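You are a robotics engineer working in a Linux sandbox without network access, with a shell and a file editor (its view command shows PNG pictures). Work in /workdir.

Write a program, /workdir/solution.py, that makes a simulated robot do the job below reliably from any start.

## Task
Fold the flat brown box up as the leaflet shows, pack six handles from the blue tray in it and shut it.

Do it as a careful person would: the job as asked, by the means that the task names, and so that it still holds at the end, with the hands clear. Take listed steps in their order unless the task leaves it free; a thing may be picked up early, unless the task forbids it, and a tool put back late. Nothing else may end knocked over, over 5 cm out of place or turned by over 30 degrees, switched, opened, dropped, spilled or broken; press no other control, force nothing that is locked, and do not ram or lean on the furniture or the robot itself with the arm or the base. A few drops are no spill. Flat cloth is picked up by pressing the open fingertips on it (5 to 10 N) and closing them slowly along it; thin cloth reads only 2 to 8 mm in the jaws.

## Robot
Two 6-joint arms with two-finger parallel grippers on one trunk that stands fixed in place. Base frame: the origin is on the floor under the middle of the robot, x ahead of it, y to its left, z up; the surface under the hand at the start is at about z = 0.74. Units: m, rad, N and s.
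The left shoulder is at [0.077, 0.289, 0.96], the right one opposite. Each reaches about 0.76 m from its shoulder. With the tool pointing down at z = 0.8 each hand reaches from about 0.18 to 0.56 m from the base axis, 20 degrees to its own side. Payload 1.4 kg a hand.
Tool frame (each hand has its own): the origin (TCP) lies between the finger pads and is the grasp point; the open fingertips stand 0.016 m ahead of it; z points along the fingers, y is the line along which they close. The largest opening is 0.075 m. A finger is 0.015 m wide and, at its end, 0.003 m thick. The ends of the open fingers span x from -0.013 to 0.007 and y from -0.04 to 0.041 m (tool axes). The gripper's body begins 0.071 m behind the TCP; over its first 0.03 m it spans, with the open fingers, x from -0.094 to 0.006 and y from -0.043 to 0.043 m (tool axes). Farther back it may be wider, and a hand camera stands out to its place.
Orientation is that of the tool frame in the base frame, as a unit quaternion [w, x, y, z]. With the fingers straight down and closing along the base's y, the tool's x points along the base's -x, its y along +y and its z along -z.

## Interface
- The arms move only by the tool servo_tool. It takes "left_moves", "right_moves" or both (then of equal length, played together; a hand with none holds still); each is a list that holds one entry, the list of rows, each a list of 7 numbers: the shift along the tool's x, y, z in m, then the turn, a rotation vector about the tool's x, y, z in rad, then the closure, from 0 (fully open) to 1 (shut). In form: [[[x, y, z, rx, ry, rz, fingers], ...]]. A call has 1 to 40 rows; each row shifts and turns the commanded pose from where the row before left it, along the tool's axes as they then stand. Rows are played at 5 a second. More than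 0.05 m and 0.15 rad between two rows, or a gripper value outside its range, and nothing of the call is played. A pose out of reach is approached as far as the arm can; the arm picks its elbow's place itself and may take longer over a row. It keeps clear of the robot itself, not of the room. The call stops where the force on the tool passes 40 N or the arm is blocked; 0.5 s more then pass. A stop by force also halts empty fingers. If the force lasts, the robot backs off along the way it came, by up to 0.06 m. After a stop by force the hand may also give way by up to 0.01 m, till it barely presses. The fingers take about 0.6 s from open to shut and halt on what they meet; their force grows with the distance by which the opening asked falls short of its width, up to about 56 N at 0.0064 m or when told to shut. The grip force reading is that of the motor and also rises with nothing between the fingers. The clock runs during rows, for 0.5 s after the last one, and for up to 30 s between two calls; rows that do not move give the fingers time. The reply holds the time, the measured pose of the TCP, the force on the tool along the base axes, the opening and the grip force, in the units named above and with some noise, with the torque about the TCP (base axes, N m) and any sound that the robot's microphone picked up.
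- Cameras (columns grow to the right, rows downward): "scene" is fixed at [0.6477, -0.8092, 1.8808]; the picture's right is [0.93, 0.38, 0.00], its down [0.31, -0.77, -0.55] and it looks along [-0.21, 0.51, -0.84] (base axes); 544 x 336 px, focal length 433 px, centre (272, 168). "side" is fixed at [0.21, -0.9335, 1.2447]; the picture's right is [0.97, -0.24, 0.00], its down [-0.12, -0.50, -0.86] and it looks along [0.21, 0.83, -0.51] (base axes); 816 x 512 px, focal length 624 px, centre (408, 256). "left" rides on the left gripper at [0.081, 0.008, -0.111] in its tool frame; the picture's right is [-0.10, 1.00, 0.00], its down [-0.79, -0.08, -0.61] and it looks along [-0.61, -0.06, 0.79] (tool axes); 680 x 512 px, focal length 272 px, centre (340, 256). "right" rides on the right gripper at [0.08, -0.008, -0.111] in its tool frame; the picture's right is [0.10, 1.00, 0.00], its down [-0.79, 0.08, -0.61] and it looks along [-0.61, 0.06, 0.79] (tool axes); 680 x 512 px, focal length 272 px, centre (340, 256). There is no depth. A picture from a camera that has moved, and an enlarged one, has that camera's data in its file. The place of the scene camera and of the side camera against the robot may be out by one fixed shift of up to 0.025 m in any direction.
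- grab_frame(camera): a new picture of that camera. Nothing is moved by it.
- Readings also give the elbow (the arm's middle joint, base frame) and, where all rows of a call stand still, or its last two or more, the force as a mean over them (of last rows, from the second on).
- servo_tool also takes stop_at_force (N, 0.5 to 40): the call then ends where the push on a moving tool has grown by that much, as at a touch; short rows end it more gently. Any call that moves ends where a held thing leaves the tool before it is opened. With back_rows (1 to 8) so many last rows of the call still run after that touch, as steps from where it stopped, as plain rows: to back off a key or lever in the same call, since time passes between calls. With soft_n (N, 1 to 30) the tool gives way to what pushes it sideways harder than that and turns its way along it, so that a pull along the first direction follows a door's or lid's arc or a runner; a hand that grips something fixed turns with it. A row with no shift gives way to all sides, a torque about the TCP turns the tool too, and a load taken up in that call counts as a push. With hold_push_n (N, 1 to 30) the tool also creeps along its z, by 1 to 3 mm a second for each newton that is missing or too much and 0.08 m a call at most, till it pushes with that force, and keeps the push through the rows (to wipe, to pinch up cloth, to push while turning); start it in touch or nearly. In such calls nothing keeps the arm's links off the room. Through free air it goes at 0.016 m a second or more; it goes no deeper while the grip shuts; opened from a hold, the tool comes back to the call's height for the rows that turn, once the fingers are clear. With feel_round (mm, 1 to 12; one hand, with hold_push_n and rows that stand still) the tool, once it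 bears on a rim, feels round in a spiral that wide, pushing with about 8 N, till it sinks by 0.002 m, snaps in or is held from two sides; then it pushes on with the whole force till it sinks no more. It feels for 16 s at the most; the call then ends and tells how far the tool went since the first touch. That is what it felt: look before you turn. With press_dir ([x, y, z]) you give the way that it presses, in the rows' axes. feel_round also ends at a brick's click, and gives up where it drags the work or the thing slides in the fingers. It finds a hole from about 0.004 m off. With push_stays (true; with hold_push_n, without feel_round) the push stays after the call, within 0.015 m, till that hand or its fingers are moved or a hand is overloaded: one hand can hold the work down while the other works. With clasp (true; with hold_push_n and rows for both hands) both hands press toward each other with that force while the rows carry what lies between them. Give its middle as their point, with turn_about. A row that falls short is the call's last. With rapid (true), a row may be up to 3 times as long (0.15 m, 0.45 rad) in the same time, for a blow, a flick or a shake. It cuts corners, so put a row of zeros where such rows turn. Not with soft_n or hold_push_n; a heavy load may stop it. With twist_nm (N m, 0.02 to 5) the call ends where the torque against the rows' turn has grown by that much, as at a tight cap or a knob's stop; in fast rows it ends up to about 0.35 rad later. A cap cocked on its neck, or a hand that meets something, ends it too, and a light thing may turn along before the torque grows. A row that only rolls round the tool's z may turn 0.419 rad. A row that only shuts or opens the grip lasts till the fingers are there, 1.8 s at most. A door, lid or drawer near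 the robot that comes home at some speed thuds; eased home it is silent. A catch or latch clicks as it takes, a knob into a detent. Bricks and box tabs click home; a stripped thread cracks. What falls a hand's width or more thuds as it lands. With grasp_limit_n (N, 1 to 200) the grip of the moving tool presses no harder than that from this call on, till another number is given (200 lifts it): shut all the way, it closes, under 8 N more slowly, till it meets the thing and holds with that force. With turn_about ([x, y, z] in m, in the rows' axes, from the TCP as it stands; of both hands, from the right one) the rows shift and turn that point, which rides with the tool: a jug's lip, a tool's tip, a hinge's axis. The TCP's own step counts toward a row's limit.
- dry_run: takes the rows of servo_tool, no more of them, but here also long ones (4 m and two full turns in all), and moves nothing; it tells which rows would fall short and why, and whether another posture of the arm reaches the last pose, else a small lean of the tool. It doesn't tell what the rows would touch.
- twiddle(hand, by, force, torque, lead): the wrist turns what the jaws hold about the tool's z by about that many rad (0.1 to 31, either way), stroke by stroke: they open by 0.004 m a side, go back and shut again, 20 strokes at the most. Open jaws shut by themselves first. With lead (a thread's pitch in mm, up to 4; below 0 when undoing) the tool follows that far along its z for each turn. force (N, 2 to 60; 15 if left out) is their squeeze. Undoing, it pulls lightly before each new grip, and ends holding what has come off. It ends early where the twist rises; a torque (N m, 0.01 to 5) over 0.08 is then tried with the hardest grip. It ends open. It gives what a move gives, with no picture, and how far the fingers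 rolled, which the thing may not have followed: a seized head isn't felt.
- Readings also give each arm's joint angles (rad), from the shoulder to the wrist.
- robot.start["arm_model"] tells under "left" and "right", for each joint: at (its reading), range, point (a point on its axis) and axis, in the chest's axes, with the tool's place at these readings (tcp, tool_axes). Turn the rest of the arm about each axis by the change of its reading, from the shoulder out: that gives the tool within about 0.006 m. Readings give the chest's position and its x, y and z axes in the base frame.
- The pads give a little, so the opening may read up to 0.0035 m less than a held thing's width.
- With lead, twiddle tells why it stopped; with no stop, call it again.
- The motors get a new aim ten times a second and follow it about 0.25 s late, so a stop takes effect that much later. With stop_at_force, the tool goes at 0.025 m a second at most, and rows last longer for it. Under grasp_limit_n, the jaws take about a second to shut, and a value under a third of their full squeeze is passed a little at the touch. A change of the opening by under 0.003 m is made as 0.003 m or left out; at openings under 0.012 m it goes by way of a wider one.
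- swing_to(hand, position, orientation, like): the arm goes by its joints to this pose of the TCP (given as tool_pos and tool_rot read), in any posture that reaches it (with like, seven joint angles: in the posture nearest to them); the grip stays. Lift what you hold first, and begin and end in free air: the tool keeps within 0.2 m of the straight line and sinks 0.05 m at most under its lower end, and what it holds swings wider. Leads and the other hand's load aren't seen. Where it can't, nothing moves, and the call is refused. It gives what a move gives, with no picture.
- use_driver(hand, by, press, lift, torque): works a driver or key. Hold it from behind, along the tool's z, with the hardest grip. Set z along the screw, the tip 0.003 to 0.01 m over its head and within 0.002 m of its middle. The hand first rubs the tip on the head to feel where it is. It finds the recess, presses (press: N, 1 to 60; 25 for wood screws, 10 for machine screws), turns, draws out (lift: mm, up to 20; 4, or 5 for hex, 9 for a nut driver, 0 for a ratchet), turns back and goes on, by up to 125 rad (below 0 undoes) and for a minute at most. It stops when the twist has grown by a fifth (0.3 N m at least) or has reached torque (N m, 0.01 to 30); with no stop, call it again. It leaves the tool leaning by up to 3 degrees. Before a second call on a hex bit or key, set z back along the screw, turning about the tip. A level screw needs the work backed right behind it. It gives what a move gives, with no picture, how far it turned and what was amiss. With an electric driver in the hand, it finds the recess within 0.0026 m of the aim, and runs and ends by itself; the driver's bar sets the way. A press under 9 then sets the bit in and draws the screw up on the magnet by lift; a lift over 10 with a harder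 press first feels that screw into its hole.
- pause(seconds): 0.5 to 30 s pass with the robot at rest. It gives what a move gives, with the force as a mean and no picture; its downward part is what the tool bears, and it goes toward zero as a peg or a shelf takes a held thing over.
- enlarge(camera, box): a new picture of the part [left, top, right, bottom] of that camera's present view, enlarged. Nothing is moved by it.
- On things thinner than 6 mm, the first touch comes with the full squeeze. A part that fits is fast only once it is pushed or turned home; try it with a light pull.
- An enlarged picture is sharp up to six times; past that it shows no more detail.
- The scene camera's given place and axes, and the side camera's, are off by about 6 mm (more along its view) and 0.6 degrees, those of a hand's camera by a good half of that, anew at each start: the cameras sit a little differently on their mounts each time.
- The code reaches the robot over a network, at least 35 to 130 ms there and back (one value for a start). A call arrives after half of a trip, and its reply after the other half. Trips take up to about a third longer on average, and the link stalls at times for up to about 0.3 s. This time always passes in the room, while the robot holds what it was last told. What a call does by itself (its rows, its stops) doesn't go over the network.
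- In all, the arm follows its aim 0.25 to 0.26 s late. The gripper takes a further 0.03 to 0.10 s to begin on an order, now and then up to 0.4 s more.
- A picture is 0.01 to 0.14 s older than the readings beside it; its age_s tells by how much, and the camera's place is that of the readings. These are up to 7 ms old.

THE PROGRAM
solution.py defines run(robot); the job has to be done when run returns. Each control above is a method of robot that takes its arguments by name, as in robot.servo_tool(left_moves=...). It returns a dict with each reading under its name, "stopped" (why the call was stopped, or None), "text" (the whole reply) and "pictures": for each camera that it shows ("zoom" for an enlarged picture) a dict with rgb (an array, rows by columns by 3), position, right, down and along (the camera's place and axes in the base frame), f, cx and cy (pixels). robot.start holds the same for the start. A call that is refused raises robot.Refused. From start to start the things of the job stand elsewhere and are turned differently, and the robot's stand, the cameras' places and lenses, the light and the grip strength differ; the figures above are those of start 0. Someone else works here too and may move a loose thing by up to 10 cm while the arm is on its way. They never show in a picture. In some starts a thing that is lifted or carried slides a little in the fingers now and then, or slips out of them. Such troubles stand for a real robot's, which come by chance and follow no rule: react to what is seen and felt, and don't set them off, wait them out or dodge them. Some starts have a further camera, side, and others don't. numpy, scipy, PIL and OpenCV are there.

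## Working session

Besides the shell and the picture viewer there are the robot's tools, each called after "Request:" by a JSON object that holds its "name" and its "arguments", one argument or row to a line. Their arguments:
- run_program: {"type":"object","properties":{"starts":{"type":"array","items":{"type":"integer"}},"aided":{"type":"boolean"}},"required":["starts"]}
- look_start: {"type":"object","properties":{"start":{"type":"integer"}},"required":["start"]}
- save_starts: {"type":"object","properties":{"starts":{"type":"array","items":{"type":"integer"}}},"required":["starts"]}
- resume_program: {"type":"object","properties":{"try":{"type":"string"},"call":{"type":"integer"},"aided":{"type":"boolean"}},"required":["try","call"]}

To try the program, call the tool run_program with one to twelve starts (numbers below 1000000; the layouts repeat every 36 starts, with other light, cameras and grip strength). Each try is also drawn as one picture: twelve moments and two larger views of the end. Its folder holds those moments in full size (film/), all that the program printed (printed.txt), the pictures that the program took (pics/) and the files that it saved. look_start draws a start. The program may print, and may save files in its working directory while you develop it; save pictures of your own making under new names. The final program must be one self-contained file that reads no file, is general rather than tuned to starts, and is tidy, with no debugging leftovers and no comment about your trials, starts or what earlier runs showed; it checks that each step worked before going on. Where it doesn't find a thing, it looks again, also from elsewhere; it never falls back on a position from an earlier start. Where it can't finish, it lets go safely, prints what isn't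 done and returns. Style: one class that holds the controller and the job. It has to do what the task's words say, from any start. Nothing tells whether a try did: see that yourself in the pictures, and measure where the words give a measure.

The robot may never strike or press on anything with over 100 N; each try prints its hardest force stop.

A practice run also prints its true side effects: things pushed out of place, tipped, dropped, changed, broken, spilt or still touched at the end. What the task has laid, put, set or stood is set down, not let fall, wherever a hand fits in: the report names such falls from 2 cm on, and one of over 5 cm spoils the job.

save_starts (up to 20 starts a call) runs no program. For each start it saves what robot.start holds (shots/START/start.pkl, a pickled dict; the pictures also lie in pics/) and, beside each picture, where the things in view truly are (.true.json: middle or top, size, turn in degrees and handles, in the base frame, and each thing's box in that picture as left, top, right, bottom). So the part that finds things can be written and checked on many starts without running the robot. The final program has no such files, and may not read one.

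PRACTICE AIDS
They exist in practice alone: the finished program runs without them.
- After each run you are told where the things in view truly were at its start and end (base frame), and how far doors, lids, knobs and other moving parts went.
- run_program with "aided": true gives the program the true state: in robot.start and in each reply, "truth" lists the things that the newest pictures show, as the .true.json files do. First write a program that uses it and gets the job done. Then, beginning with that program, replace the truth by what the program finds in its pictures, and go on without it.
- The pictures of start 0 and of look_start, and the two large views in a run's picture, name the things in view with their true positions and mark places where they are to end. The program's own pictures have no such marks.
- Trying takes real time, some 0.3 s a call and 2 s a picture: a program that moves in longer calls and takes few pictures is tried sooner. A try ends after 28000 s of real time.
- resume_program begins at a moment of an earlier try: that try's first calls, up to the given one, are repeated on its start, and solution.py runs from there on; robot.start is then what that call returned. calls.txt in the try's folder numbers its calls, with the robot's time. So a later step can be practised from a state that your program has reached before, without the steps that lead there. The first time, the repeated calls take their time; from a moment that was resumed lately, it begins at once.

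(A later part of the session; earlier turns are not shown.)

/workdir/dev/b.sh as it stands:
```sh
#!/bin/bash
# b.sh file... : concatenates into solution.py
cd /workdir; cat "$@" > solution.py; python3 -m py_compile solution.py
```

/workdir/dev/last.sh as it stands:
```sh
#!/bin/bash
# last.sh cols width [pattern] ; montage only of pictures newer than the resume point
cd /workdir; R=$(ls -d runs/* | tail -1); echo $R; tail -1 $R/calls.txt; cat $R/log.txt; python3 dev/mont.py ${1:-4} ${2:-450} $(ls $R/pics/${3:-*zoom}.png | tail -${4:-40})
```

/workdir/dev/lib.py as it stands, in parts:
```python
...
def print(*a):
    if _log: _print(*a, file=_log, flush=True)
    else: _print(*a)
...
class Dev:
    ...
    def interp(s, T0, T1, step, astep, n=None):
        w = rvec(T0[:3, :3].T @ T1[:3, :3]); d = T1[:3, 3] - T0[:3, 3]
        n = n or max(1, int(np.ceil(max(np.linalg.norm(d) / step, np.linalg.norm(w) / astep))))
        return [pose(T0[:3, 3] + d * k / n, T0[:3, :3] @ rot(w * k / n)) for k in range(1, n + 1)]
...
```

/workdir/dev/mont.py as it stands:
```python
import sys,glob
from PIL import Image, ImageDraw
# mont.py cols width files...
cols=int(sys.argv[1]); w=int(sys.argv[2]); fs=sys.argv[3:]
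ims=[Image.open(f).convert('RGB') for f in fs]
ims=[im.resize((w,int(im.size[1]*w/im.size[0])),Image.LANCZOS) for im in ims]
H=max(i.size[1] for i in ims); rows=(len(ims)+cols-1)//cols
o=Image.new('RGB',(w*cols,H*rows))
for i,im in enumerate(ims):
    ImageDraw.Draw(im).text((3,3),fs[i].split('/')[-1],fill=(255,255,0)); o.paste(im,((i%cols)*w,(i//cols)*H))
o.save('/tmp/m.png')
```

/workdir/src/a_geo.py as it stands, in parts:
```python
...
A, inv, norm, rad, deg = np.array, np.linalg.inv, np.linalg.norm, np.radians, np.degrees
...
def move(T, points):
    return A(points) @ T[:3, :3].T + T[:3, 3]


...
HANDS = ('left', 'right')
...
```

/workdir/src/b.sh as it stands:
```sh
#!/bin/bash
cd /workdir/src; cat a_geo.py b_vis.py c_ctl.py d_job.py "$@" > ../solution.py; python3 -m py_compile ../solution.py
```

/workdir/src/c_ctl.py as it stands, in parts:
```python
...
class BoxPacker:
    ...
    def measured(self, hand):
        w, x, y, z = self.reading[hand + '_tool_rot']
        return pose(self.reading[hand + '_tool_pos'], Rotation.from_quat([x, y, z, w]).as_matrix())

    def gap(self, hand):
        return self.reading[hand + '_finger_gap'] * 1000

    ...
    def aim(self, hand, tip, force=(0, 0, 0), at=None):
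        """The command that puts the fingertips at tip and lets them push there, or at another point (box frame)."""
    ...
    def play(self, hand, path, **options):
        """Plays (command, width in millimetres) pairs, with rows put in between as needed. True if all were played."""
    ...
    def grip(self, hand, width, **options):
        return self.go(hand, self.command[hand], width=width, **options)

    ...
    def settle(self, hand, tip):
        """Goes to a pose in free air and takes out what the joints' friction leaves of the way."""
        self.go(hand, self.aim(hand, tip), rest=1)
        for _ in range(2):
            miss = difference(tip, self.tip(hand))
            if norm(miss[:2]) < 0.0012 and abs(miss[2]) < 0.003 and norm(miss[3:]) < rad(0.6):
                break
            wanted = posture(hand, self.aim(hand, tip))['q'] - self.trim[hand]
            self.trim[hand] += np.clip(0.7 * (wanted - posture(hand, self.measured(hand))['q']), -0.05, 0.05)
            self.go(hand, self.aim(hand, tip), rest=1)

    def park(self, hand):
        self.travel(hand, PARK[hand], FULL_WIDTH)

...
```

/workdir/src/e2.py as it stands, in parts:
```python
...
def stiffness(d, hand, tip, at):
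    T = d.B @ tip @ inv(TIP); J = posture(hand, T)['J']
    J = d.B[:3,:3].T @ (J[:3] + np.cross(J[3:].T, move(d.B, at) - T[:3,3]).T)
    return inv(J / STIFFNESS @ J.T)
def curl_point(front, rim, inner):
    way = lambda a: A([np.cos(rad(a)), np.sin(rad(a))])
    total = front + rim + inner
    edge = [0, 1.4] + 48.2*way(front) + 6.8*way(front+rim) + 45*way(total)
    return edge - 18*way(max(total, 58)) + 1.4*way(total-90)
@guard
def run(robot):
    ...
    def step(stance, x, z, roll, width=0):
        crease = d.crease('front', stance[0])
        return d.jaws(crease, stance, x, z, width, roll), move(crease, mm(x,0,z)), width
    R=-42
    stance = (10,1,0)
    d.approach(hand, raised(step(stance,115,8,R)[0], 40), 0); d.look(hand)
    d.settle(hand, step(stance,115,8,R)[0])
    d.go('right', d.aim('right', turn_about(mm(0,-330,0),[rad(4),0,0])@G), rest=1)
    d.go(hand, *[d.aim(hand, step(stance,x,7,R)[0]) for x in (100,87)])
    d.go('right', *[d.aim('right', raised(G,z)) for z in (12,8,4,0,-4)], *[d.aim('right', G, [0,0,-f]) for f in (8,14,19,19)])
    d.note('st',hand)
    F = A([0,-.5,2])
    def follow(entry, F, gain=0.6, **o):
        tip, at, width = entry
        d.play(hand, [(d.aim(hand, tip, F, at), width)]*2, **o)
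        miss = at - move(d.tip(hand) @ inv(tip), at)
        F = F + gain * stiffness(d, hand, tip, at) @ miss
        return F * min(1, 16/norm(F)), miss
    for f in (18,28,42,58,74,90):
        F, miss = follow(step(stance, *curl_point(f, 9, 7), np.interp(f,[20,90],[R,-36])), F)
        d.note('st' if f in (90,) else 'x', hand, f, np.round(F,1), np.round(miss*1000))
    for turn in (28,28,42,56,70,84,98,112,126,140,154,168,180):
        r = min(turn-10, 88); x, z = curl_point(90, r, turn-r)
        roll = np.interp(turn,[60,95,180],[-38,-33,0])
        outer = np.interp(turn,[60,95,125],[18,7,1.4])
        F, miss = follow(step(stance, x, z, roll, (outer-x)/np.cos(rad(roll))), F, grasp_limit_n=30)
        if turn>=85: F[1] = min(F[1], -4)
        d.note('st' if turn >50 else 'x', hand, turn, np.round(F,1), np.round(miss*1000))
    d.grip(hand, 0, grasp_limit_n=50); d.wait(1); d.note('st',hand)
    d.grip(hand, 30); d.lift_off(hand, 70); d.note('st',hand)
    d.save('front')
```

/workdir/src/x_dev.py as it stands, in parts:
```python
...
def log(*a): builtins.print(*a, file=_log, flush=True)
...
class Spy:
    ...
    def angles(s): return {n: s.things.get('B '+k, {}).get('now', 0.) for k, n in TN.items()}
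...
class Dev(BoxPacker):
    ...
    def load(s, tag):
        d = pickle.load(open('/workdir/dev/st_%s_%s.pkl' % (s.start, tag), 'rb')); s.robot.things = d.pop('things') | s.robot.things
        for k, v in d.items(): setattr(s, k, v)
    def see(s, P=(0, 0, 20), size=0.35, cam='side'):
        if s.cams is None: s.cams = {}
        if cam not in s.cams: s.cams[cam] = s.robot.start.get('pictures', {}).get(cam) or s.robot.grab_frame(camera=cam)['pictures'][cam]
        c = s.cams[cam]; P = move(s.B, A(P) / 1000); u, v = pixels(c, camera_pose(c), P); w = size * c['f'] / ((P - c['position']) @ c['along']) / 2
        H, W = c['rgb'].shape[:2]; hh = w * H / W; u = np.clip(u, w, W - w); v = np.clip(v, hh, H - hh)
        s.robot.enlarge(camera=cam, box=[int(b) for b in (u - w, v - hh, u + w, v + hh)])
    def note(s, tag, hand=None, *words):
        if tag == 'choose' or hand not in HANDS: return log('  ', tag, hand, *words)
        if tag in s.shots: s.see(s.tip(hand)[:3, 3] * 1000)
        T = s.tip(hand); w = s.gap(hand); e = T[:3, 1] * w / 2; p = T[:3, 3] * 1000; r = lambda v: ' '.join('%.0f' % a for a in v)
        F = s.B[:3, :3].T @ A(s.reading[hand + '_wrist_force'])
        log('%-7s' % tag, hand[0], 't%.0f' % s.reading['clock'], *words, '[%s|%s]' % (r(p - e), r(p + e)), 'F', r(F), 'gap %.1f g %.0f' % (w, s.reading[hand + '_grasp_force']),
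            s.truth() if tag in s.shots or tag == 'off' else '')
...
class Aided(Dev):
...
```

Request:
{"name": "resume_program", "arguments": {
  "try": "035_start5",
  "call": 209,
  "aided": true
}}

```text
start 5: the program ran to its end; ended at 470 s after 51 calls; force stops 0; side effects: flat box inner is still touched; flat box right side is still touched; picture: runs/038_start5/film.png
truly, at the start (base frame, m): flat brown box middle [0.43, -0.17, 0.741], turned 180.0 degrees; handle middle [0.514, 0.126, 0.757], turned -80.0 degrees; flat brown box inside top [0.43, -0.172, 0.743], turned 180.0 degrees; handle middle [0.333, 0.162, 0.757], turned -74.0 degrees; handle middle [0.499, 0.197, 0.757], turned -70.0 degrees; handle middle [0.416, 0.179, 0.757], turned -81.0 degrees; handle middle [0.431, 0.109, 0.757], turned -73.0 degrees; handle middle [0.348, 0.091, 0.757], turned -84.0 degrees; flat brown box right front ear middle [0.32, -0.067, 0.741], turned to -0.0 degrees (shut 90.0, open 0.0); flat brown box right side middle [0.319, -0.17, 0.741], turned to 0.0 degrees (shut 90.0, open 0.0); flat brown box front wall middle [0.43, -0.069, 0.741], turned to -0.0 degrees (shut 90.0, open 0.0); flat brown box wall top middle [0.43, -0.042, 0.741], turned to -0.0 degrees (shut 90.0, open 0.0); flat brown box inner wall middle [0.43, -0.015, 0.741], turned to 0.0 degrees (shut 90.0, open 0.0); flat brown box right back ear middle [0.319, -0.27, 0.741], turned to 0.0 degrees (shut 90.0, open 0.0); flat brown box back wall middle [0.43, -0.271, 0.741], turned to -0.0 degrees (shut 90.0, open 0.0); flat brown box left front ear middle [0.541, -0.068, 0.741], turned to -0.0 degrees (shut 90.0, open 0.0)
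truly, at the end (base frame, m): flat brown box middle [0.426, -0.18, 0.745], turned -163.0 degrees; handle middle [0.514, 0.126, 0.757], turned -80.0 degrees; flat brown box inside top [0.427, -0.181, 0.746], turned -163.0 degrees; handle middle [0.333, 0.162, 0.757], turned -74.0 degrees; handle middle [0.499, 0.197, 0.757], turned -70.0 degrees; handle middle [0.416, 0.179, 0.757], turned -81.0 degrees; handle middle [0.431, 0.109, 0.757], turned -73.0 degrees; handle middle [0.348, 0.091, 0.757], turned -84.0 degrees; flat brown box inner wall middle [0.4, -0.1, 0.824], turned to 1.0 degrees (shut 90.0, open 0.0); flat brown box wall top middle [0.401, -0.101, 0.797], turned to 3.7 degrees (shut 90.0, open 0.0); flat brown box right side middle [0.344, -0.205, 0.766], turned to 91.7 degrees (shut 90.0, open 0.0); flat brown box front wall middle [0.402, -0.104, 0.77], turned to 82.4 degrees (shut 90.0, open 0.0); flat brown box right back ear middle [0.392, -0.271, 0.766], turned to 81.8 degrees (shut 90.0, open 0.0); flat brown box right front ear middle [0.351, -0.127, 0.767], turned to 90.9 degrees (shut 90.0, open 0.0); flat brown box left front ear middle [0.462, -0.091, 0.775], turned to 88.2 degrees (shut 90.0, open 0.0); flat brown box back wall middle [0.456, -0.276, 0.744], turned to 0.3 degrees (shut 90.0, open 0.0)
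truly, parts that move: flat brown box right front ear turns from 90 (shut) to 0 (open) degrees: -0 at the start, -0 to 117.7 on the way, 90.9 at the end; flat brown box right side turns from 90 (shut) to 0 (open) degrees: 0 at the start, 0 to 91.9 on the way, 91.7 at the end; flat brown box front wall turns from 90 (shut) to 0 (open) degrees: -0 at the start, -0 to 91.7 on the way, 82.4 at the end; flat brown box wall top turns from 90 (shut) to 0 (open) degrees: -0 at the start, -0 to 16.6 on the way, 3.7 at the end; flat brown box inner wall turns from 90 (shut) to 0 (open) degrees: 0 at the start, -1.1 to 13.4 on the way, 1 at the end; flat brown box right back ear turns from 90 (shut) to 0 (open) degrees: 0 at the start, 0 to 81.9 on the way, 81.8 at the end; flat brown box back wall turns from 90 (shut) to 0 (open) degrees: -0 at the start, -0.4 to 1.9 on the way, 0.3 at the end; flat brown box left front ear turns from 90 (shut) to 0 (open) degrees: -0 at the start, -0 to 102.1 on the way, 88.2 at the end
```

```bash
cd /workdir; bash dev/last.sh 4 400 '*zoom' 8 | sed 's/fbe=.. nbe=..//'
```

```text
runs/038_start5
260 469.8 s enlarge
st      l t440 [-10 166 5|-10 166 5] F -0 2 0 gap 0.0 g 40 box 418 -169 20 t0 front=8 rim=4 inner=3 fs=83 ns=90 ffe=88 nfe=91 
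x       l t442 18 [-0.1 -0.2  2.9] [-0. -3.  5.] [-10 160 23|-10 160 23] F 1 2 1 gap 0.0 g 41 
x       l t443 28 [-0.2 -0.2  3.2] [-1. -2.  3.] [-9 150 40|-9 150 40] F 0 4 -1 gap 0.0 g 40 
x       l t444 42 [-0.3  0.1  3.2] [-1.  2. -2.] [-9 130 63|-9 130 63] F -0 3 -2 gap 0.0 g 41 
x       l t445 58 [-0.1 -0.2  2.6] [ 1.  2. -4.] [-11 111 78|-11 111 78] F 0 2 -1 gap 0.0 g 40 
x       l t446 74 [-0.2 -0.5  1.9] [-1.  2. -4.] [-9 90 86|-9 90 86] F -1 4 -1 gap 0.0 g 40 
st      l t447 90 [-0.3 -0.8  1.1] [-2.  3. -6.] [-8 66 89|-8 66 89] F -0 3 0 gap 0.0 g 40 box 418 -170 20 t0 front=91 rim=9 inner=7 fs=83 ns=90 ffe=91 nfe=91 
x       l t448 28 [-0.2  0.2  0.6] [ -2.  11. -13.] [-8 51 94|-8 82 68] F 0 0 3 gap 40.0 g 0 
x       l t449 28 [-0.2  0.9 -0.1] [ -2.  11. -13.] [-8 52 94|-8 82 67] F -1 3 3 gap 40.0 g 0 
x       l t450 42 [-0.1 -0.7 -1.5] [ 1. -2. -5.] [-11 57 81|-11 96 51] F -1 4 3 gap 49.2 g 0 
st      l t452 56 [ 0.1 -3.2 -4.5] [  1.   4. -17.] [-11 46 88|-11 89 52] F -1 5 7 gap 56.0 g 0 box 418 -170 20 t0 front=77 rim=3 fs=83 ns=90 ffe=88 nfe=91 
st      l t453 70 [ 0.5 -4.5 -7.5] [  1.  13. -25.] [-11 34 88|-11 76 52] F -1 5 12 gap 55.6 g 0 box 418 -170 20 t0 front=91 rim=4 fs=83 ns=90 ffe=91 nfe=91 
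st      l t454 84 [  0.8  -7.4 -11.9] [  1.  10. -28.] [-11 34 83|-11 75 51] F -2 7 15 gap 52.4 g 0 box 418 -170 19 t0 front=91 rim=6 fs=83 ns=90 ffe=95 nfe=101 
st      l t455 98 [  0.9  -8.7 -13.4] [  0.   8. -29.] [-10 35 76|-11 74 49] F -1 12 20 gap 47.2 g 0 box 418 -170 19 t0 front=92 rim=9 fs=83 ns=90 ffe=101 nfe=116 
st      l t456 112 [  0.7  -8.5 -13.5] [ -1.   8. -28.] [-9 36 69|-10 71 49] F -2 12 22 gap 40.0 g 0 box 419 -171 19 t0 front=92 rim=11 fs=83 ns=90 ffe=102 nfe=117 
st      l t458 126 [  0.6  -8.2 -13.7] [ -1.   7. -27.] [-9 40 62|-9 70 49] F -1 12 22 gap 32.4 g 1 box 420 -172 19 t0 front=92 rim=12 fs=83 ns=90 ffe=102 nfe=118 
   NOTE 247 stopped in row 2 (left hand): the held thing left the tool; the commanded pose is now the measured one
st      l t460 140 [  0.4  -8.  -13.9] [ -1.   1. -34.] [-9 51 64|-9 77 56] F 2 0 0 gap 27.6 g 1 box 421 -173 19 t0 front=84 rim=4 fs=83 ns=90 ffe=88 nfe=91 
st      l t461 154 [  0.1  -6.8 -14.5] [ -4.  17. -27.] [-6 40 54|-6 61 48] F 0 13 24 gap 22.0 g 3 box 424 -178 17 t0 front=92 rim=9 fs=83 ns=90 ffe=101 nfe=117 
   NOTE 251 stopped in row 2 (left hand): the held thing left the tool; the commanded pose is now the measured one
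st      l t463 168 [ -0.1  -6.1 -14.8] [ -2.   6. -33.] [-8 57 57|-8 72 55] F 1 -0 2 gap 14.4 g 0 box 424 -179 17 t0 front=82 rim=5 fs=83 ns=90 ffe=88 nfe=91 
st      l t464 180 [ -0.6  -4.2 -13.4] [-8. 19.  4.] [-2 49 19|-2 59 18] F -1 3 15 gap 9.6 g 3 box 424 -180 17 t0 front=90 rim=2 fs=83 ns=90 ffe=90 nfe=91 
st      l t467 [-2 57 18|-2 59 18] F 1 7 16 gap 2.4 g 56 box 425 -180 17 t0 front=88 rim=2 fs=83 ns=90 ffe=89 nfe=91 
st      l t470 [-2 33 66|-2 64 64] F -1 4 -2 gap 30.4 g 1 box 426 -180 17 t2 front=82 rim=4 fs=83 ns=92 ffe=88 nfe=91 
SAVED front call 260 t 469.6
```

View /tmp/m.png

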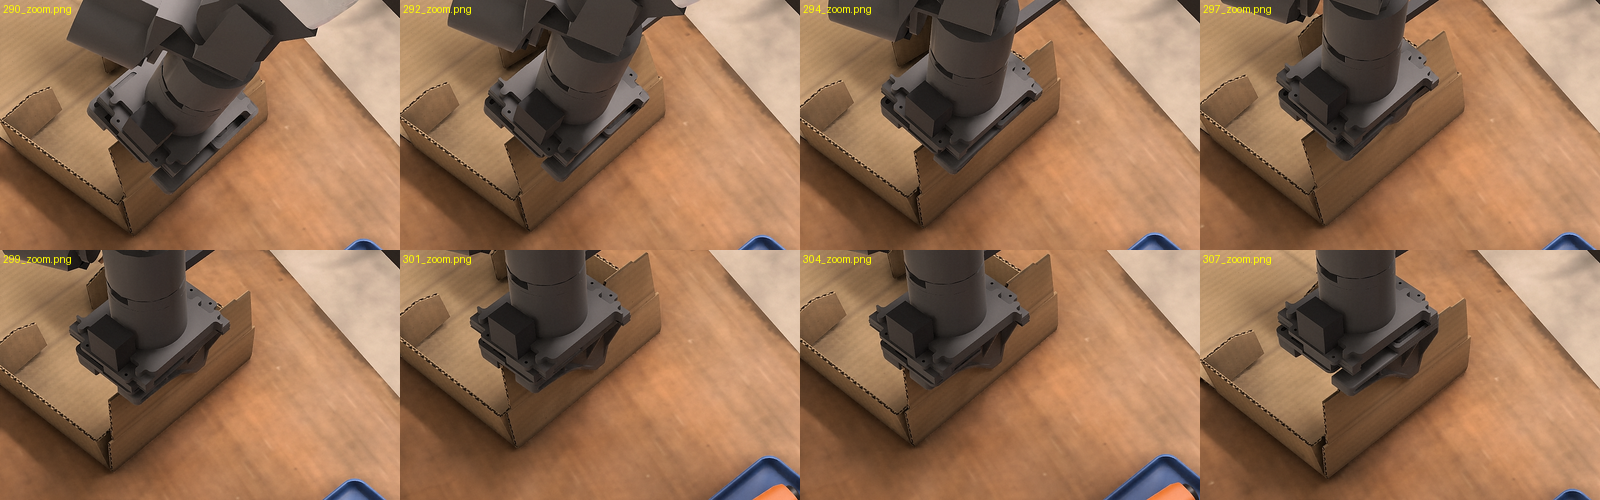

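```bash
cd /workdir/src; python3 - <<'EOF'
s=open('e2.py').read()
s=s.replace("def curl_point(front, rim, inner):","def curl_point(front, rim, inner, back=23):").replace("edge - 18*way","edge - back*way")
a=s.index("    F = A([0,-.5,2])"); b=s.index("    d.grip(hand, 0, grasp")
s=s[:a]+'''    extra = np.zeros(3)
    def follow(entry, N, total, more=(0,0,0), limit=4, **o):
        nonlocal extra
        tip, at, width = entry
        F = N*A([0,-np.sin(rad(total)),np.cos(rad(total))]) + more + extra
        ok = d.play(hand, [(d.aim(hand, tip, F, at), width)]*2, **o)
        miss = at - move(d.tip(hand) @ inv(tip), at)
        extra = .8*extra + .6 * stiffness(d, hand, tip, at) @ miss
        extra *= min(1, limit/norm(extra))
        return F, miss
    for f in (18,28,42,58,74,90):
        F, miss = follow(step(stance, *curl_point(f, 9, 7, np.interp(f,[18,60],[15,25])), np.interp(f,[20,90],[R,-36])), 1.5, f+16)
        d.note('x', hand, f, np.round(F,1), np.round(miss*1000))
    for _ in range(4):
        F, miss = follow(step(stance, *curl_point(90, 25, 10), -36), 4.5, 125)
        d.note('st', hand, np.round(F,1), np.round(miss*1000))
        if norm(miss)<.004: break
    for turn in (38,52,66,80,94,108,122,136,150,165,180):
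        r = min(turn-10, 88); x, z = curl_point(90, r, turn-r)
        roll = np.interp(turn,[60,95,180],[-36,-33,0])
        outer = np.interp(turn,[60,95,125],[18,7,1.4])
        F, miss = follow(step(stance, x, z, roll, (outer-x)/np.cos(rad(roll))), np.interp(turn,[30,100,130,180],[4.5,6.5,6.5,0]), 90+min(turn,90), [0,-np.interp(turn,[60,120],[0,4]),0], 7, grasp_limit_n=30)
        d.note('st' if turn >50 else 'x', hand, turn, np.round(F,1), np.round(miss*1000))
'''+s[b:]
open('e2.py','w').write(s)
EOF
./b.sh x_dev.py e2.py
```

```text
(no output)
```

Request:
{"name": "resume_program", "arguments": {
  "try": "035_start5",
  "call": 209,
  "aided": true
}}

```text
start 5: the program ran to its end; ended at 471 s after 54 calls; force stops 0; side effects: flat box right side is still touched; picture: runs/039_start5/film.png
truly, at the start (base frame, m): flat brown box middle [0.43, -0.17, 0.741], turned 180.0 degrees; handle middle [0.514, 0.126, 0.757], turned -80.0 degrees; flat brown box inside top [0.43, -0.172, 0.743], turned 180.0 degrees; handle middle [0.333, 0.162, 0.757], turned -74.0 degrees; handle middle [0.499, 0.197, 0.757], turned -70.0 degrees; handle middle [0.416, 0.179, 0.757], turned -81.0 degrees; handle middle [0.431, 0.109, 0.757], turned -73.0 degrees; handle middle [0.348, 0.091, 0.757], turned -84.0 degrees; flat brown box right front ear middle [0.32, -0.067, 0.741], turned to -0.0 degrees (shut 90.0, open 0.0); flat brown box right side middle [0.319, -0.17, 0.741], turned to 0.0 degrees (shut 90.0, open 0.0); flat brown box front wall middle [0.43, -0.069, 0.741], turned to -0.0 degrees (shut 90.0, open 0.0); flat brown box wall top middle [0.43, -0.042, 0.741], turned to -0.0 degrees (shut 90.0, open 0.0); flat brown box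 inner wall middle [0.43, -0.015, 0.741], turned to 0.0 degrees (shut 90.0, open 0.0); flat brown box right back ear middle [0.319, -0.27, 0.741], turned to 0.0 degrees (shut 90.0, open 0.0); flat brown box back wall middle [0.43, -0.271, 0.741], turned to -0.0 degrees (shut 90.0, open 0.0); flat brown box left front ear middle [0.541, -0.068, 0.741], turned to -0.0 degrees (shut 90.0, open 0.0)
truly, at the end (base frame, m): flat brown box middle [0.421, -0.173, 0.742], turned -162.0 degrees; handle middle [0.514, 0.126, 0.757], turned -80.0 degrees; flat brown box inside top [0.421, -0.175, 0.744], turned -162.0 degrees; handle middle [0.333, 0.162, 0.757], turned -74.0 degrees; handle middle [0.499, 0.197, 0.757], turned -70.0 degrees; handle middle [0.416, 0.179, 0.757], turned -81.0 degrees; handle middle [0.431, 0.109, 0.757], turned -73.0 degrees; handle middle [0.348, 0.091, 0.757], turned -84.0 degrees; flat brown box right side middle [0.339, -0.2, 0.766], turned to 89.9 degrees (shut 90.0, open 0.0); flat brown box inner wall middle [0.394, -0.092, 0.802], turned to 33.5 degrees (shut 90.0, open 0.0); flat brown box right back ear middle [0.388, -0.265, 0.766], turned to 81.8 degrees (shut 90.0, open 0.0); flat brown box wall top middle [0.388, -0.074, 0.785], turned to 55.5 degrees (shut 90.0, open 0.0); flat brown box front wall middle [0.392, -0.086, 0.762], turned to 52.5 degrees (shut 90.0, open 0.0); flat brown box right front ear middle [0.344, -0.122, 0.767], turned to 90.3 degrees (shut 90.0, open 0.0); flat brown box left front ear middle [0.455, -0.084, 0.77], turned to 87.7 degrees (shut 90.0, open 0.0); flat brown box back wall middle [0.452, -0.269, 0.742], turned to 0.5 degrees (shut 90.0, open 0.0)
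truly, parts that move: flat brown box right front ear turns from 90 (shut) to 0 (open) degrees: -0 at the start, -0 to 109.2 on the way, 90.3 at the end; flat brown box right side turns from 90 (shut) to 0 (open) degrees: 0 at the start, 0 to 91.9 on the way, 89.9 at the end; flat brown box front wall turns from 90 (shut) to 0 (open) degrees: -0 at the start, -0 to 91.3 on the way, 52.5 at the end; flat brown box wall top turns from 90 (shut) to 0 (open) degrees: -0 at the start, -0 to 97.2 on the way, 55.5 at the end; flat brown box inner wall turns from 90 (shut) to 0 (open) degrees: 0 at the start, 0 to 61.7 on the way, 33.5 at the end; flat brown box right back ear turns from 90 (shut) to 0 (open) degrees: 0 at the start, 0 to 81.9 on the way, 81.8 at the end; flat brown box back wall turns from 90 (shut) to 0 (open) degrees: -0 at the start, -0.3 to 1.9 on the way, 0.5 at the end; flat brown box left front ear turns from 90 (shut) to 0 (open) degrees: -0 at the start, -0 to 99.1 on the way, 87.7 at the end
```

```bash
cd /workdir; bash dev/last.sh 4 400 '*zoom' 8 | sed 's/fbe=.. nbe=..//'
```

```text
runs/039_start5
263 470.6 s enlarge
st      l t438 [-10 167 6|-10 167 6] F 0 1 1 gap 0.0 g 40 box 419 -170 19 t0 front=8 rim=4 inner=3 fs=83 ns=90 ffe=88 nfe=91 
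x       l t440 18 [ 0.  -0.8  1.2] [ 1. -2.  2.] [-11 161 29|-11 161 29] F 0 1 -2 gap 0.0 g 40 
x       l t441 28 [ 0.  -1.3  1.1] [ 1. -6.  5.] [-11 155 39|-11 155 39] F 0 3 -2 gap 0.0 g 41 
x       l t442 42 [-0.1 -2.5  0.6] [-0. -0. -1.] [-10 131 60|-10 131 60] F 0 3 -1 gap 0.0 g 40 
x       l t443 58 [-0.1 -2.8 -0.2] [-0.  3. -3.] [-10 108 71|-10 108 71] F -0 2 1 gap 0.0 g 41 
x       l t444 74 [-0.  -2.3 -0.6] [-1. -1.  1.] [-9 93 74|-9 93 74] F -1 3 0 gap 0.0 g 40 
x       l t445 90 [-0.1 -2.2 -0.9] [-0. -1.  1.] [-10 72 75|-10 72 75] F -1 3 1 gap 0.0 g 41 
st      l t446 [-0.1 -4.4 -2.9] [-2. -6.  6.] [-8 68 69|-8 68 69] F -1 6 2 gap 0.0 g 40 box 419 -170 19 t0 front=91 rim=13 inner=9 fs=83 ns=90 ffe=92 nfe=94 
st      l t447 [-0.4 -4.7 -2.7] [-1. -5.  5.] [-9 67 70|-9 67 70] F 0 5 2 gap 0.0 g 40 box 419 -170 19 t0 front=91 rim=13 inner=9 fs=83 ns=90 ffe=94 nfe=98 
st      l t448 [-0.4 -5.1 -2.6] [ 1. -4.  4.] [-11 66 70|-11 66 70] F 0 5 3 gap 0.0 g 41 box 419 -171 19 t0 front=91 rim=13 inner=9 fs=83 ns=90 ffe=96 nfe=102 
st      l t449 [-0.4 -5.1 -2.4] [ 1. -4.  4.] [-11 66 70|-11 66 70] F -1 5 2 gap 0.0 g 40 box 419 -171 19 t0 front=91 rim=13 inner=9 fs=83 ns=90 ffe=96 nfe=102 
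x       l t451 38 [-0.3 -5.2 -2.6] [0. 1. 2.] [-10 61 71|-10 94 47] F 1 2 1 gap 41.2 g 0 
st      l t452 52 [-0.2 -3.7 -3.1] [ 1. -3. -1.] [-11 58 71|-11 97 43] F -1 5 4 gap 48.0 g 0 box 419 -171 19 t0 front=91 rim=26 inner=11 fs=83 ns=90 ffe=98 nfe=109 
st      l t453 66 [-0.2 -4.3 -5.2] [ 1. -1. -0.] [-11 52 64|-11 93 34] F -0 4 5 gap 51.2 g 0 box 419 -171 19 t0 front=91 rim=43 inner=12 fs=83 ns=90 ffe=98 nfe=109 
st      l t454 80 [-0.1 -3.9 -6.2] [1. 0. 0.] [-11 48 57|-11 88 30] F -0 3 6 gap 48.0 g 0 box 419 -171 19 t0 front=91 rim=60 inner=11 fs=83 ns=90 ffe=99 nfe=108 
st      l t455 94 [ 0.  -3.4 -6.5] [ 1. -0. -4.] [-11 48 54|-11 84 30] F -1 4 6 gap 43.2 g 1 box 419 -171 19 t0 front=91 rim=63 inner=13 fs=83 ns=90 ffe=99 nfe=106 
st      l t456 108 [ 0.1 -5.1 -7.7] [ 1.  1. -6.] [-11 47 51|-11 80 32] F -0 7 8 gap 38.4 g 0 box 419 -171 19 t0 front=91 rim=68 inner=18 fs=83 ns=90 ffe=99 nfe=104 
st      l t457 122 [ 0.2 -6.3 -8.7] [ 0.  5. -7.] [-10 45 46|-11 74 33] F -1 7 9 gap 31.6 g 6 box 419 -171 19 t0 front=91 rim=76 inner=18 fs=83 ns=90 ffe=99 nfe=98 
st      l t459 136 [ 0.3 -5.9 -8.2] [-0.  5. -7.] [-10 47 42|-10 73 34] F -1 6 9 gap 27.2 g 3 box 419 -171 19 t0 front=91 rim=86 inner=19 fs=83 ns=90 ffe=98 nfe=98 
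st      l t460 150 [ 0.3 -5.5 -6.7] [-1.  6. -7.] [-9 51 39|-9 72 34] F -1 6 8 gap 21.2 g 8 box 419 -171 18 t0 front=91 rim=95 inner=26 fs=83 ns=90 ffe=94 nfe=94 
   NOTE 254 stopped in row 2 (left hand): the held thing left the tool; the commanded pose is now the measured one
st      l t462 165 [ 0.2 -5.1 -5.1] [ -0.   4. -10.] [-10 58 39|-10 75 37] F 1 -2 3 gap 17.2 g 6 box 419 -171 19 t0 front=88 rim=93 inner=46 fs=83 ns=90 ffe=90 nfe=90 
st      l t464 180 [ 0.2 -5.1 -4. ] [-2. 12. -8.] [-8 55 36|-8 67 36] F -1 6 6 gap 12.4 g 28 box 421 -174 18 t0 front=89 rim=97 inner=62 fs=83 ns=90 ffe=90 nfe=90 
st      l t467 [-8 55 36|-8 67 36] F -1 7 5 gap 12.0 g 56 box 421 -174 18 t0 front=89 rim=97 inner=62 fs=83 ns=90 ffe=90 nfe=90 
st      l t470 [-0 24 101|-0 55 97] F -2 5 -1 gap 31.2 g 0 box 421 -173 18 t0 front=52 rim=56 inner=34 fs=83 ns=90 ffe=88 nfe=90 
SAVED front call 263 t 470.5
```

View /tmp/m.png

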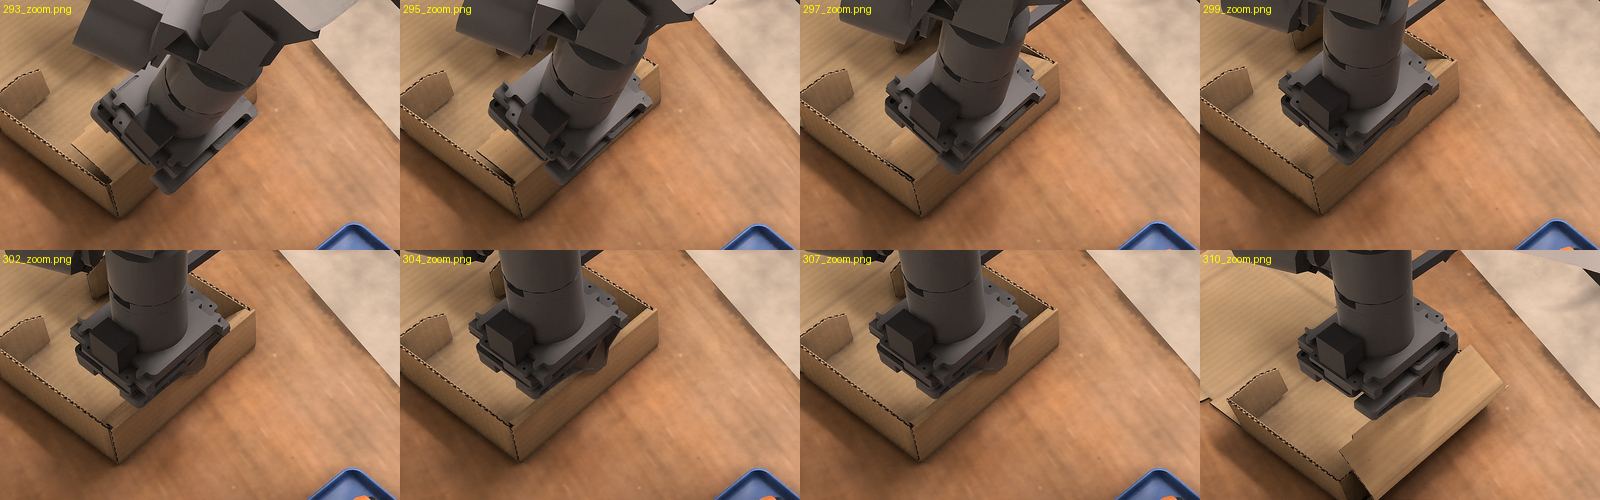

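```bash
cd /workdir; python3 - <<'EOF'
import json
d=json.load(open('runs/039_start5/pics/307_zoom.true.json')) if __import__('os').path.exists('runs/039_start5/pics/307_zoom.true.json') else None
print(d)
EOF
ls runs/039_start5/pics | tail -5; ls runs/039_start5; tail -12 runs/039_start5/calls.txt
```

```text
None
304_zoom.png
307_zoom.json
307_zoom.png
310_zoom.json
310_zoom.png
calls.txt
film
film.png
log.txt
pics
printed.txt
solution.py
252 459.8 s servo_tool
253 459.9 s enlarge
254 461.9 s servo_tool
255 462.0 s enlarge
256 463.6 s servo_tool
257 463.7 s enlarge
258 465.0 s servo_tool
259 466.6 s pause
260 466.8 s enlarge
261 468.6 s servo_tool
262 470.5 s servo_tool
263 470.6 s enlarge
```

View /workdir/runs/039_start5/pics/307_zoom.png

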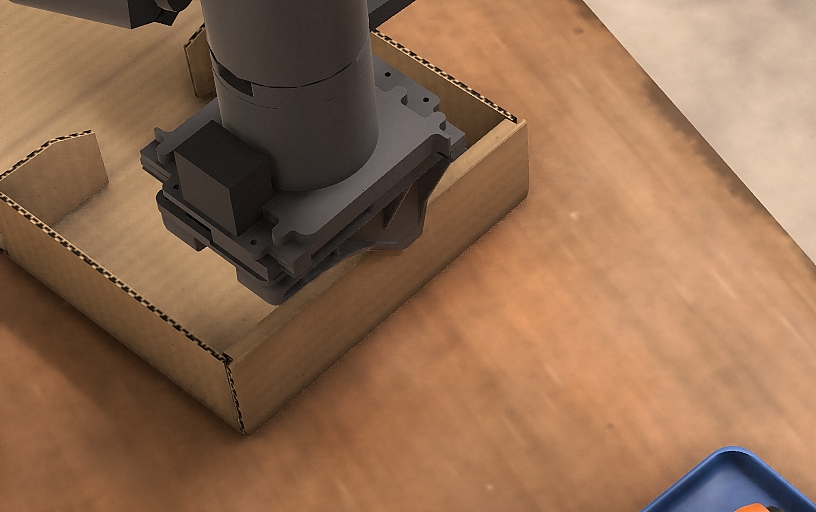

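```bash
cd /workdir/src; python3 - <<'EOF'
s=open('e2.py').read()
a=s.index("    for _ in range(4):\n        F, miss"); b=s.index("    d.grip(hand, 0, grasp")
s=s[:a]+'''    for _ in range(2):
        F, miss = follow(step(stance, *curl_point(90, 25, 10), -36), 5.5, 125)
    d.note('x', hand, np.round(F,1), np.round(miss*1000))
    for x, z, roll, outer, fx, fz in ((-15,73,-36,18,-5,-3),(-22,69,-36,18,-4.5,-4),(-26,63,-35,16,-4,-5.5),(-29,56,-33,12,-3.5,-6.5),(-31,48,-29,8,-3,-8),(-31,40,-22,5,-3,-9),(-31,32,-15,4,-3,-9.5),(-30,24,-8,3,-3,-10),(-28,16,-2,2,-3,-9),(-26,15,0,2,-4,-7)):
        F, miss = follow(step(stance, x, z, roll, (outer-x)/np.cos(rad(roll))), 0,0, [0,fx,fz], 7, grasp_limit_n=50)
        d.note('st' if z<50 else 'x', hand, x, z, np.round(F,1), np.round(miss*1000))
    for w in (20,14,9):
        F, miss = follow(step(stance, 1.4-w, 15, 0, w), 0,0, [0,-5,-3], 3, grasp_limit_n=50)
        d.note('st', hand, w, np.round(F,1), np.round(miss*1000))
'''+s[b:]
open('e2.py','w').write(s)
EOF
./b.sh x_dev.py e2.py
```

```text
(no output)
```

Request:
{"name": "resume_program", "arguments": {
  "try": "035_start5",
  "call": 209,
  "aided": true
}}

```text
start 5: the program ran to its end; ended at 472 s after 52 calls; force stops 0; side effects: flat box right side is still touched; picture: runs/040_start5/film.png
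truly, at the start (base frame, m): flat brown box middle [0.43, -0.17, 0.741], turned 180.0 degrees; handle middle [0.514, 0.126, 0.757], turned -80.0 degrees; flat brown box inside top [0.43, -0.172, 0.743], turned 180.0 degrees; handle middle [0.333, 0.162, 0.757], turned -74.0 degrees; handle middle [0.499, 0.197, 0.757], turned -70.0 degrees; handle middle [0.416, 0.179, 0.757], turned -81.0 degrees; handle middle [0.431, 0.109, 0.757], turned -73.0 degrees; handle middle [0.348, 0.091, 0.757], turned -84.0 degrees; flat brown box right front ear middle [0.32, -0.067, 0.741], turned to -0.0 degrees (shut 90.0, open 0.0); flat brown box right side middle [0.319, -0.17, 0.741], turned to 0.0 degrees (shut 90.0, open 0.0); flat brown box front wall middle [0.43, -0.069, 0.741], turned to -0.0 degrees (shut 90.0, open 0.0); flat brown box wall top middle [0.43, -0.042, 0.741], turned to -0.0 degrees (shut 90.0, open 0.0); flat brown box inner wall middle [0.43, -0.015, 0.741], turned to 0.0 degrees (shut 90.0, open 0.0); flat brown box right back ear middle [0.319, -0.27, 0.741], turned to 0.0 degrees (shut 90.0, open 0.0); flat brown box back wall middle [0.43, -0.271, 0.741], turned to -0.0 degrees (shut 90.0, open 0.0); flat brown box left front ear middle [0.541, -0.068, 0.741], turned to -0.0 degrees (shut 90.0, open 0.0)
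truly, at the end (base frame, m): flat brown box middle [0.422, -0.172, 0.742], turned -161.0 degrees; handle middle [0.514, 0.126, 0.757], turned -80.0 degrees; flat brown box inside top [0.422, -0.174, 0.743], turned -161.0 degrees; handle middle [0.333, 0.162, 0.757], turned -74.0 degrees; handle middle [0.499, 0.197, 0.757], turned -70.0 degrees; handle middle [0.416, 0.179, 0.757], turned -81.0 degrees; handle middle [0.431, 0.109, 0.757], turned -73.0 degrees; handle middle [0.348, 0.091, 0.757], turned -84.0 degrees; flat brown box right side middle [0.34, -0.2, 0.766], turned to 89.9 degrees (shut 90.0, open 0.0); flat brown box inner wall middle [0.395, -0.095, 0.792], turned to 61.9 degrees (shut 90.0, open 0.0); flat brown box right back ear middle [0.39, -0.264, 0.766], turned to 81.8 degrees (shut 90.0, open 0.0); flat brown box wall top middle [0.388, -0.073, 0.783], turned to 51.5 degrees (shut 90.0, open 0.0); flat brown box front wall middle [0.392, -0.086, 0.761], turned to 52.2 degrees (shut 90.0, open 0.0); flat brown box right front ear middle [0.344, -0.121, 0.766], turned to 89.6 degrees (shut 90.0, open 0.0); flat brown box left front ear middle [0.454, -0.082, 0.769], turned to 86.7 degrees (shut 90.0, open 0.0); flat brown box back wall middle [0.454, -0.267, 0.742], turned to -0.3 degrees (shut 90.0, open 0.0)
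truly, parts that move: flat brown box right front ear turns from 90 (shut) to 0 (open) degrees: -0 at the start, -0 to 108.9 on the way, 89.6 at the end; flat brown box right side turns from 90 (shut) to 0 (open) degrees: 0 at the start, 0 to 90.9 on the way, 89.9 at the end; flat brown box front wall turns from 90 (shut) to 0 (open) degrees: -0 at the start, -0 to 91.3 on the way, 52.2 at the end; flat brown box wall top turns from 90 (shut) to 0 (open) degrees: -0 at the start, -0 to 97.7 on the way, 51.5 at the end; flat brown box inner wall turns from 90 (shut) to 0 (open) degrees: 0 at the start, 0 to 109.1 on the way, 61.9 at the end; flat brown box right back ear turns from 90 (shut) to 0 (open) degrees: 0 at the start, 0 to 81.9 on the way, 81.8 at the end; flat brown box back wall turns from 90 (shut) to 0 (open) degrees: -0 at the start, -0.6 to 1.9 on the way, -0.3 at the end; flat brown box left front ear turns from 90 (shut) to 0 (open) degrees: -0 at the start, -0 to 99.1 on the way, 86.7 at the end
```

```bash
cd /workdir; bash dev/last.sh 4 400 '*zoom' 4 | sed 's/fbe=.. nbe=..//'
```

```text
runs/040_start5
261 472.1 s enlarge
st      l t441 [-9 166 5|-9 166 5] F -1 1 1 gap 0.0 g 40 box 419 -170 19 t0 front=8 rim=4 inner=3 fs=83 ns=90 ffe=88 nfe=91 
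x       l t443 18 [ 0.  -0.8  1.2] [-1. -1.  6.] [-9 160 25|-9 160 25] F 0 1 -2 gap 0.0 g 40 
x       l t444 28 [-0.1  0.4  2.9] [-1. -2.  2.] [-9 151 41|-9 151 41] F 1 3 -2 gap 0.0 g 40 
x       l t445 42 [-0.2 -0.3  2.5] [-1.  1. -3.] [-9 130 62|-9 130 62] F -1 2 0 gap 0.0 g 40 
x       l t446 58 [-0.3 -1.2  1. ] [-1.  2. -4.] [-9 110 72|-9 110 72] F -0 2 1 gap 0.0 g 41 
x       l t447 74 [-0.3 -1.8 -0.3] [-1.  1. -0.] [-9 91 75|-9 91 75] F -0 3 0 gap 0.0 g 40 
x       l t448 90 [-0.3 -1.4 -0.4] [-1. -0.  0.] [-9 71 75|-9 71 75] F -0 3 1 gap 0.0 g 40 
x       l t450 [-0.4 -4.6 -2.8] [-1. -4.  4.] [-9 66 71|-9 66 71] F 1 5 2 gap 0.0 g 40 
x       l t451 -15 73 [-0.4 -5.4 -2.5] [-1.  1.  3.] [-9 60 70|-9 93 47] F 2 4 1 gap 40.4 g 0 
x       l t452 -22 69 [-0.4 -3.8 -2.7] [-0. -2. -0.] [-10 56 69|-10 96 41] F -0 6 4 gap 49.2 g 0 
x       l t453 -26 63 [-0.4 -4.  -4.9] [-0. -0.  1.] [-10 50 62|-10 93 32] F -1 5 4 gap 52.0 g 0 
x       l t454 -29 56 [-0.3 -3.3 -5.8] [ 0. -1. -0.] [-10 48 56|-10 89 30] F -0 6 6 gap 49.2 g 0 
st      l t455 -31 48 [-0.2 -3.1 -7.6] [ 0. -2. -4.] [-10 47 52|-10 87 30] F 0 5 8 gap 45.2 g 0 box 420 -171 19 t0 front=91 rim=63 inner=17 fs=83 ns=90 ffe=99 nfe=107 
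st      l t456 -31 40 [ -0.2  -4.4 -10. ] [ 0.  0. -6.] [-10 45 46|-11 82 31] F 0 6 12 gap 39.2 g 0 box 420 -171 19 t0 front=91 rim=69 inner=26 fs=83 ns=90 ffe=98 nfe=101 
st      l t457 -31 32 [ -0.1  -5.  -11.6] [-1.  6.  6.] [-9 39 26|-9 74 16] F -0 3 8 gap 36.4 g 1 box 420 -171 19 t0 front=91 rim=98 inner=30 fs=83 ns=90 ffe=93 nfe=93 
st      l t459 -30 24 [-0.1 -3.1 -9.9] [-3.  6. 13.] [-7 41 11|-8 74 5] F 0 2 4 gap 33.6 g 1 box 420 -171 19 t0 front=89 rim=97 inner=50 fs=90 ns=90 ffe=90 nfe=91 
st      l t460 -28 16 [-0.2 -1.5 -6.1] [-3.  5. 11.] [-7 44 5|-7 73 4] F -3 7 2 gap 28.8 g 1 box 420 -171 19 t0 front=89 rim=97 inner=58 fs=90 ns=90 ffe=90 nfe=90 
st      l t461 -26 15 [-0.4 -1.7 -2.7] [-4.  9.  8.] [-6 41 7|-7 69 6] F -2 8 -0 gap 28.0 g 3 box 420 -171 19 t0 front=89 rim=97 inner=59 fs=90 ns=90 ffe=90 nfe=90 
st      l t462 20 [-0.5 -2.   2.2] [-4. 10.  6.] [-6 47 9|-7 69 8] F 2 0 -4 gap 22.0 g 16 box 420 -171 19 t0 front=89 rim=88 inner=74 fs=90 ns=91 ffe=90 nfe=90 
   NOTE 252 stopped in row 2 (left hand): the held thing left the tool; the commanded pose is now the measured one
st      l t465 14 [-0.3 -3.4 -0.5] [-5.  5.  7.] [-5 59 8|-5 73 8] F -1 -1 -1 gap 14.0 g 0 box 420 -170 19 t1 front=90 rim=70 inner=108 fs=90 ns=90 ffe=90 nfe=90 
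st      l t466 9 [-0.4 -3.5 -0.4] [-3. 11.  7.] [-7 58 8|-7 68 8] F 4 -2 -1 gap 10.0 g 10 box 421 -172 19 t0 front=90 rim=69 inner=109 fs=90 ns=90 ffe=90 nfe=90 
st      l t469 [-7 59 8|-7 68 8] F 2 -1 1 gap 8.4 g 50 box 420 -172 19 t0 front=90 rim=72 inner=109 fs=90 ns=90 ffe=90 nfe=90 
st      l t472 [-8 34 81|-8 64 79] F -2 7 -0 gap 29.6 g 0 box 422 -172 19 t0 front=52 rim=52 inner=62 fs=90 ns=90 ffe=87 nfe=90 
SAVED front call 261 t 472.0
```

View /tmp/m.png

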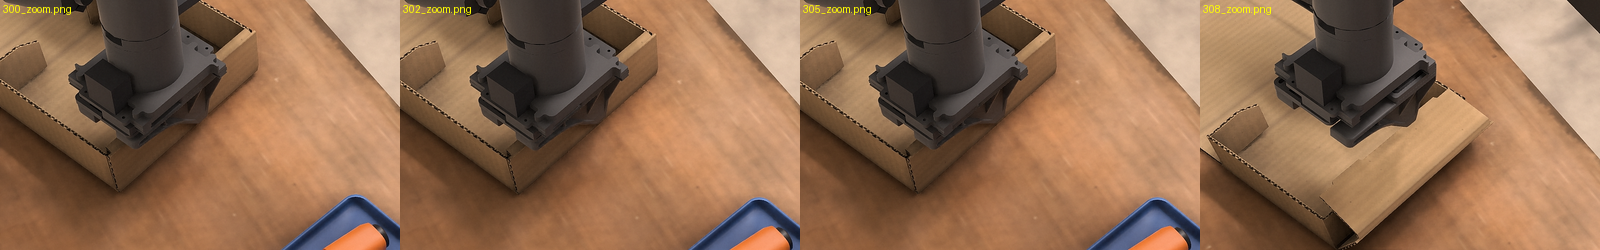

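```bash
cd /workdir/src; cp e2.py e2_front.py; cat > e3.py <<'EOF'
@guard
def run(robot):
    d = Aided(robot); d.load('front'); d.robot.n=251
    hand='left'
    for h in HANDS: d.command[h]=d.measured(h)
    def st(tag):
        d.robot.grab_frame(camera='right'); d.see((0,70,20),.2); a=d.robot.angles()
        log(tag, 'gap %.1f g %.0f'%(d.gap(hand), d.reading['left_grasp_force']), [a[k] for k in ('front','rim','inner')], d.robot.things['B inner wall']['centre'], np.round(d.tip(hand)[:3,3]*1000), d.reading['left_wrist_force'])
    def raw(w, **o):
        d.reading = d.robot.servo_tool(left_moves=[[[0,0,0,0,0,0,1-w/75]]*3], **o)
    st('0')
    for lim in (10,14,18,14,8,25,5):
        raw(0, grasp_limit_n=lim); st(lim)
EOF
./b.sh x_dev.py e3.py; sed -n 245,256p ../runs/040_start5/calls.txt
```

```text
245 459.1 s enlarge
246 460.2 s servo_tool
247 460.3 s enlarge
248 461.3 s servo_tool
249 461.4 s enlarge
250 462.5 s servo_tool
251 462.6 s enlarge
252 464.8 s servo_tool
253 464.9 s enlarge
254 465.9 s servo_tool
255 466.0 s enlarge
256 467.8 s servo_tool
```

Request:
{"name": "resume_program", "arguments": {
  "try": "040_start5",
  "call": 251,
  "aided": true
}}

```text
start 5: the program ran to its end; ended at 475 s after 24 calls; force stops 0; side effects: flat box front is still touched; flat box inner is still touched; flat box right side is still touched; picture: runs/041_start5/film.png
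truly, at the start (base frame, m): flat brown box middle [0.43, -0.17, 0.741], turned 180.0 degrees; handle middle [0.514, 0.126, 0.757], turned -80.0 degrees; flat brown box inside top [0.43, -0.172, 0.743], turned 180.0 degrees; handle middle [0.333, 0.162, 0.757], turned -74.0 degrees; handle middle [0.499, 0.197, 0.757], turned -70.0 degrees; handle middle [0.416, 0.179, 0.757], turned -81.0 degrees; handle middle [0.431, 0.109, 0.757], turned -73.0 degrees; handle middle [0.348, 0.091, 0.757], turned -84.0 degrees; flat brown box right front ear middle [0.32, -0.067, 0.741], turned to -0.0 degrees (shut 90.0, open 0.0); flat brown box right side middle [0.319, -0.17, 0.741], turned to 0.0 degrees (shut 90.0, open 0.0); flat brown box front wall middle [0.43, -0.069, 0.741], turned to -0.0 degrees (shut 90.0, open 0.0); flat brown box wall top middle [0.43, -0.042, 0.741], turned to -0.0 degrees (shut 90.0, open 0.0); flat brown box inner wall middle [0.43, -0.015, 0.741], turned to 0.0 degrees (shut 90.0, open 0.0); flat brown box right back ear middle [0.319, -0.27, 0.741], turned to 0.0 degrees (shut 90.0, open 0.0); flat brown box back wall middle [0.43, -0.271, 0.741], turned to -0.0 degrees (shut 90.0, open 0.0); flat brown box left front ear middle [0.541, -0.068, 0.741], turned to -0.0 degrees (shut 90.0, open 0.0)
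truly, at the end (base frame, m): flat brown box middle [0.419, -0.171, 0.744], turned -161.0 degrees; handle middle [0.514, 0.126, 0.757], turned -80.0 degrees; flat brown box inside top [0.42, -0.173, 0.746], turned -161.0 degrees; handle middle [0.333, 0.162, 0.757], turned -74.0 degrees; handle middle [0.499, 0.197, 0.757], turned -70.0 degrees; handle middle [0.416, 0.179, 0.757], turned -81.0 degrees; handle middle [0.431, 0.109, 0.757], turned -73.0 degrees; handle middle [0.348, 0.091, 0.757], turned -84.0 degrees; flat brown box front wall middle [0.393, -0.099, 0.768], turned to 89.9 degrees (shut 90.0, open 0.0); flat brown box inner wall middle [0.395, -0.105, 0.771], turned to 109.8 degrees (shut 90.0, open 0.0); flat brown box wall top middle [0.394, -0.102, 0.793], turned to 70.3 degrees (shut 90.0, open 0.0); flat brown box right side middle [0.337, -0.199, 0.766], turned to 91.8 degrees (shut 90.0, open 0.0); flat brown box right front ear middle [0.341, -0.12, 0.765], turned to 89.6 degrees (shut 90.0, open 0.0); flat brown box right back ear middle [0.388, -0.263, 0.765], turned to 81.8 degrees (shut 90.0, open 0.0); flat brown box left front ear middle [0.449, -0.083, 0.771], turned to 89.6 degrees (shut 90.0, open 0.0); flat brown box back wall middle [0.452, -0.266, 0.744], turned to 0.7 degrees (shut 90.0, open 0.0)
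truly, parts that move: flat brown box right front ear turns from 90 (shut) to 0 (open) degrees: -0 at the start, -0 to 108.9 on the way, 89.6 at the end; flat brown box right side turns from 90 (shut) to 0 (open) degrees: 0 at the start, 0 to 91.8 on the way, 91.8 at the end; flat brown box front wall turns from 90 (shut) to 0 (open) degrees: -0 at the start, -0 to 91.3 on the way, 89.9 at the end; flat brown box wall top turns from 90 (shut) to 0 (open) degrees: -0 at the start, -0 to 97.7 on the way, 70.3 at the end; flat brown box inner wall turns from 90 (shut) to 0 (open) degrees: 0 at the start, 0 to 109.8 on the way, 109.8 at the end; flat brown box right back ear turns from 90 (shut) to 0 (open) degrees: 0 at the start, 0 to 81.9 on the way, 81.8 at the end; flat brown box back wall turns from 90 (shut) to 0 (open) degrees: -0 at the start, -0 to 1.9 on the way, 0.7 at the end; flat brown box left front ear turns from 90 (shut) to 0 (open) degrees: -0 at the start, -0 to 99.1 on the way, 89.6 at the end
```

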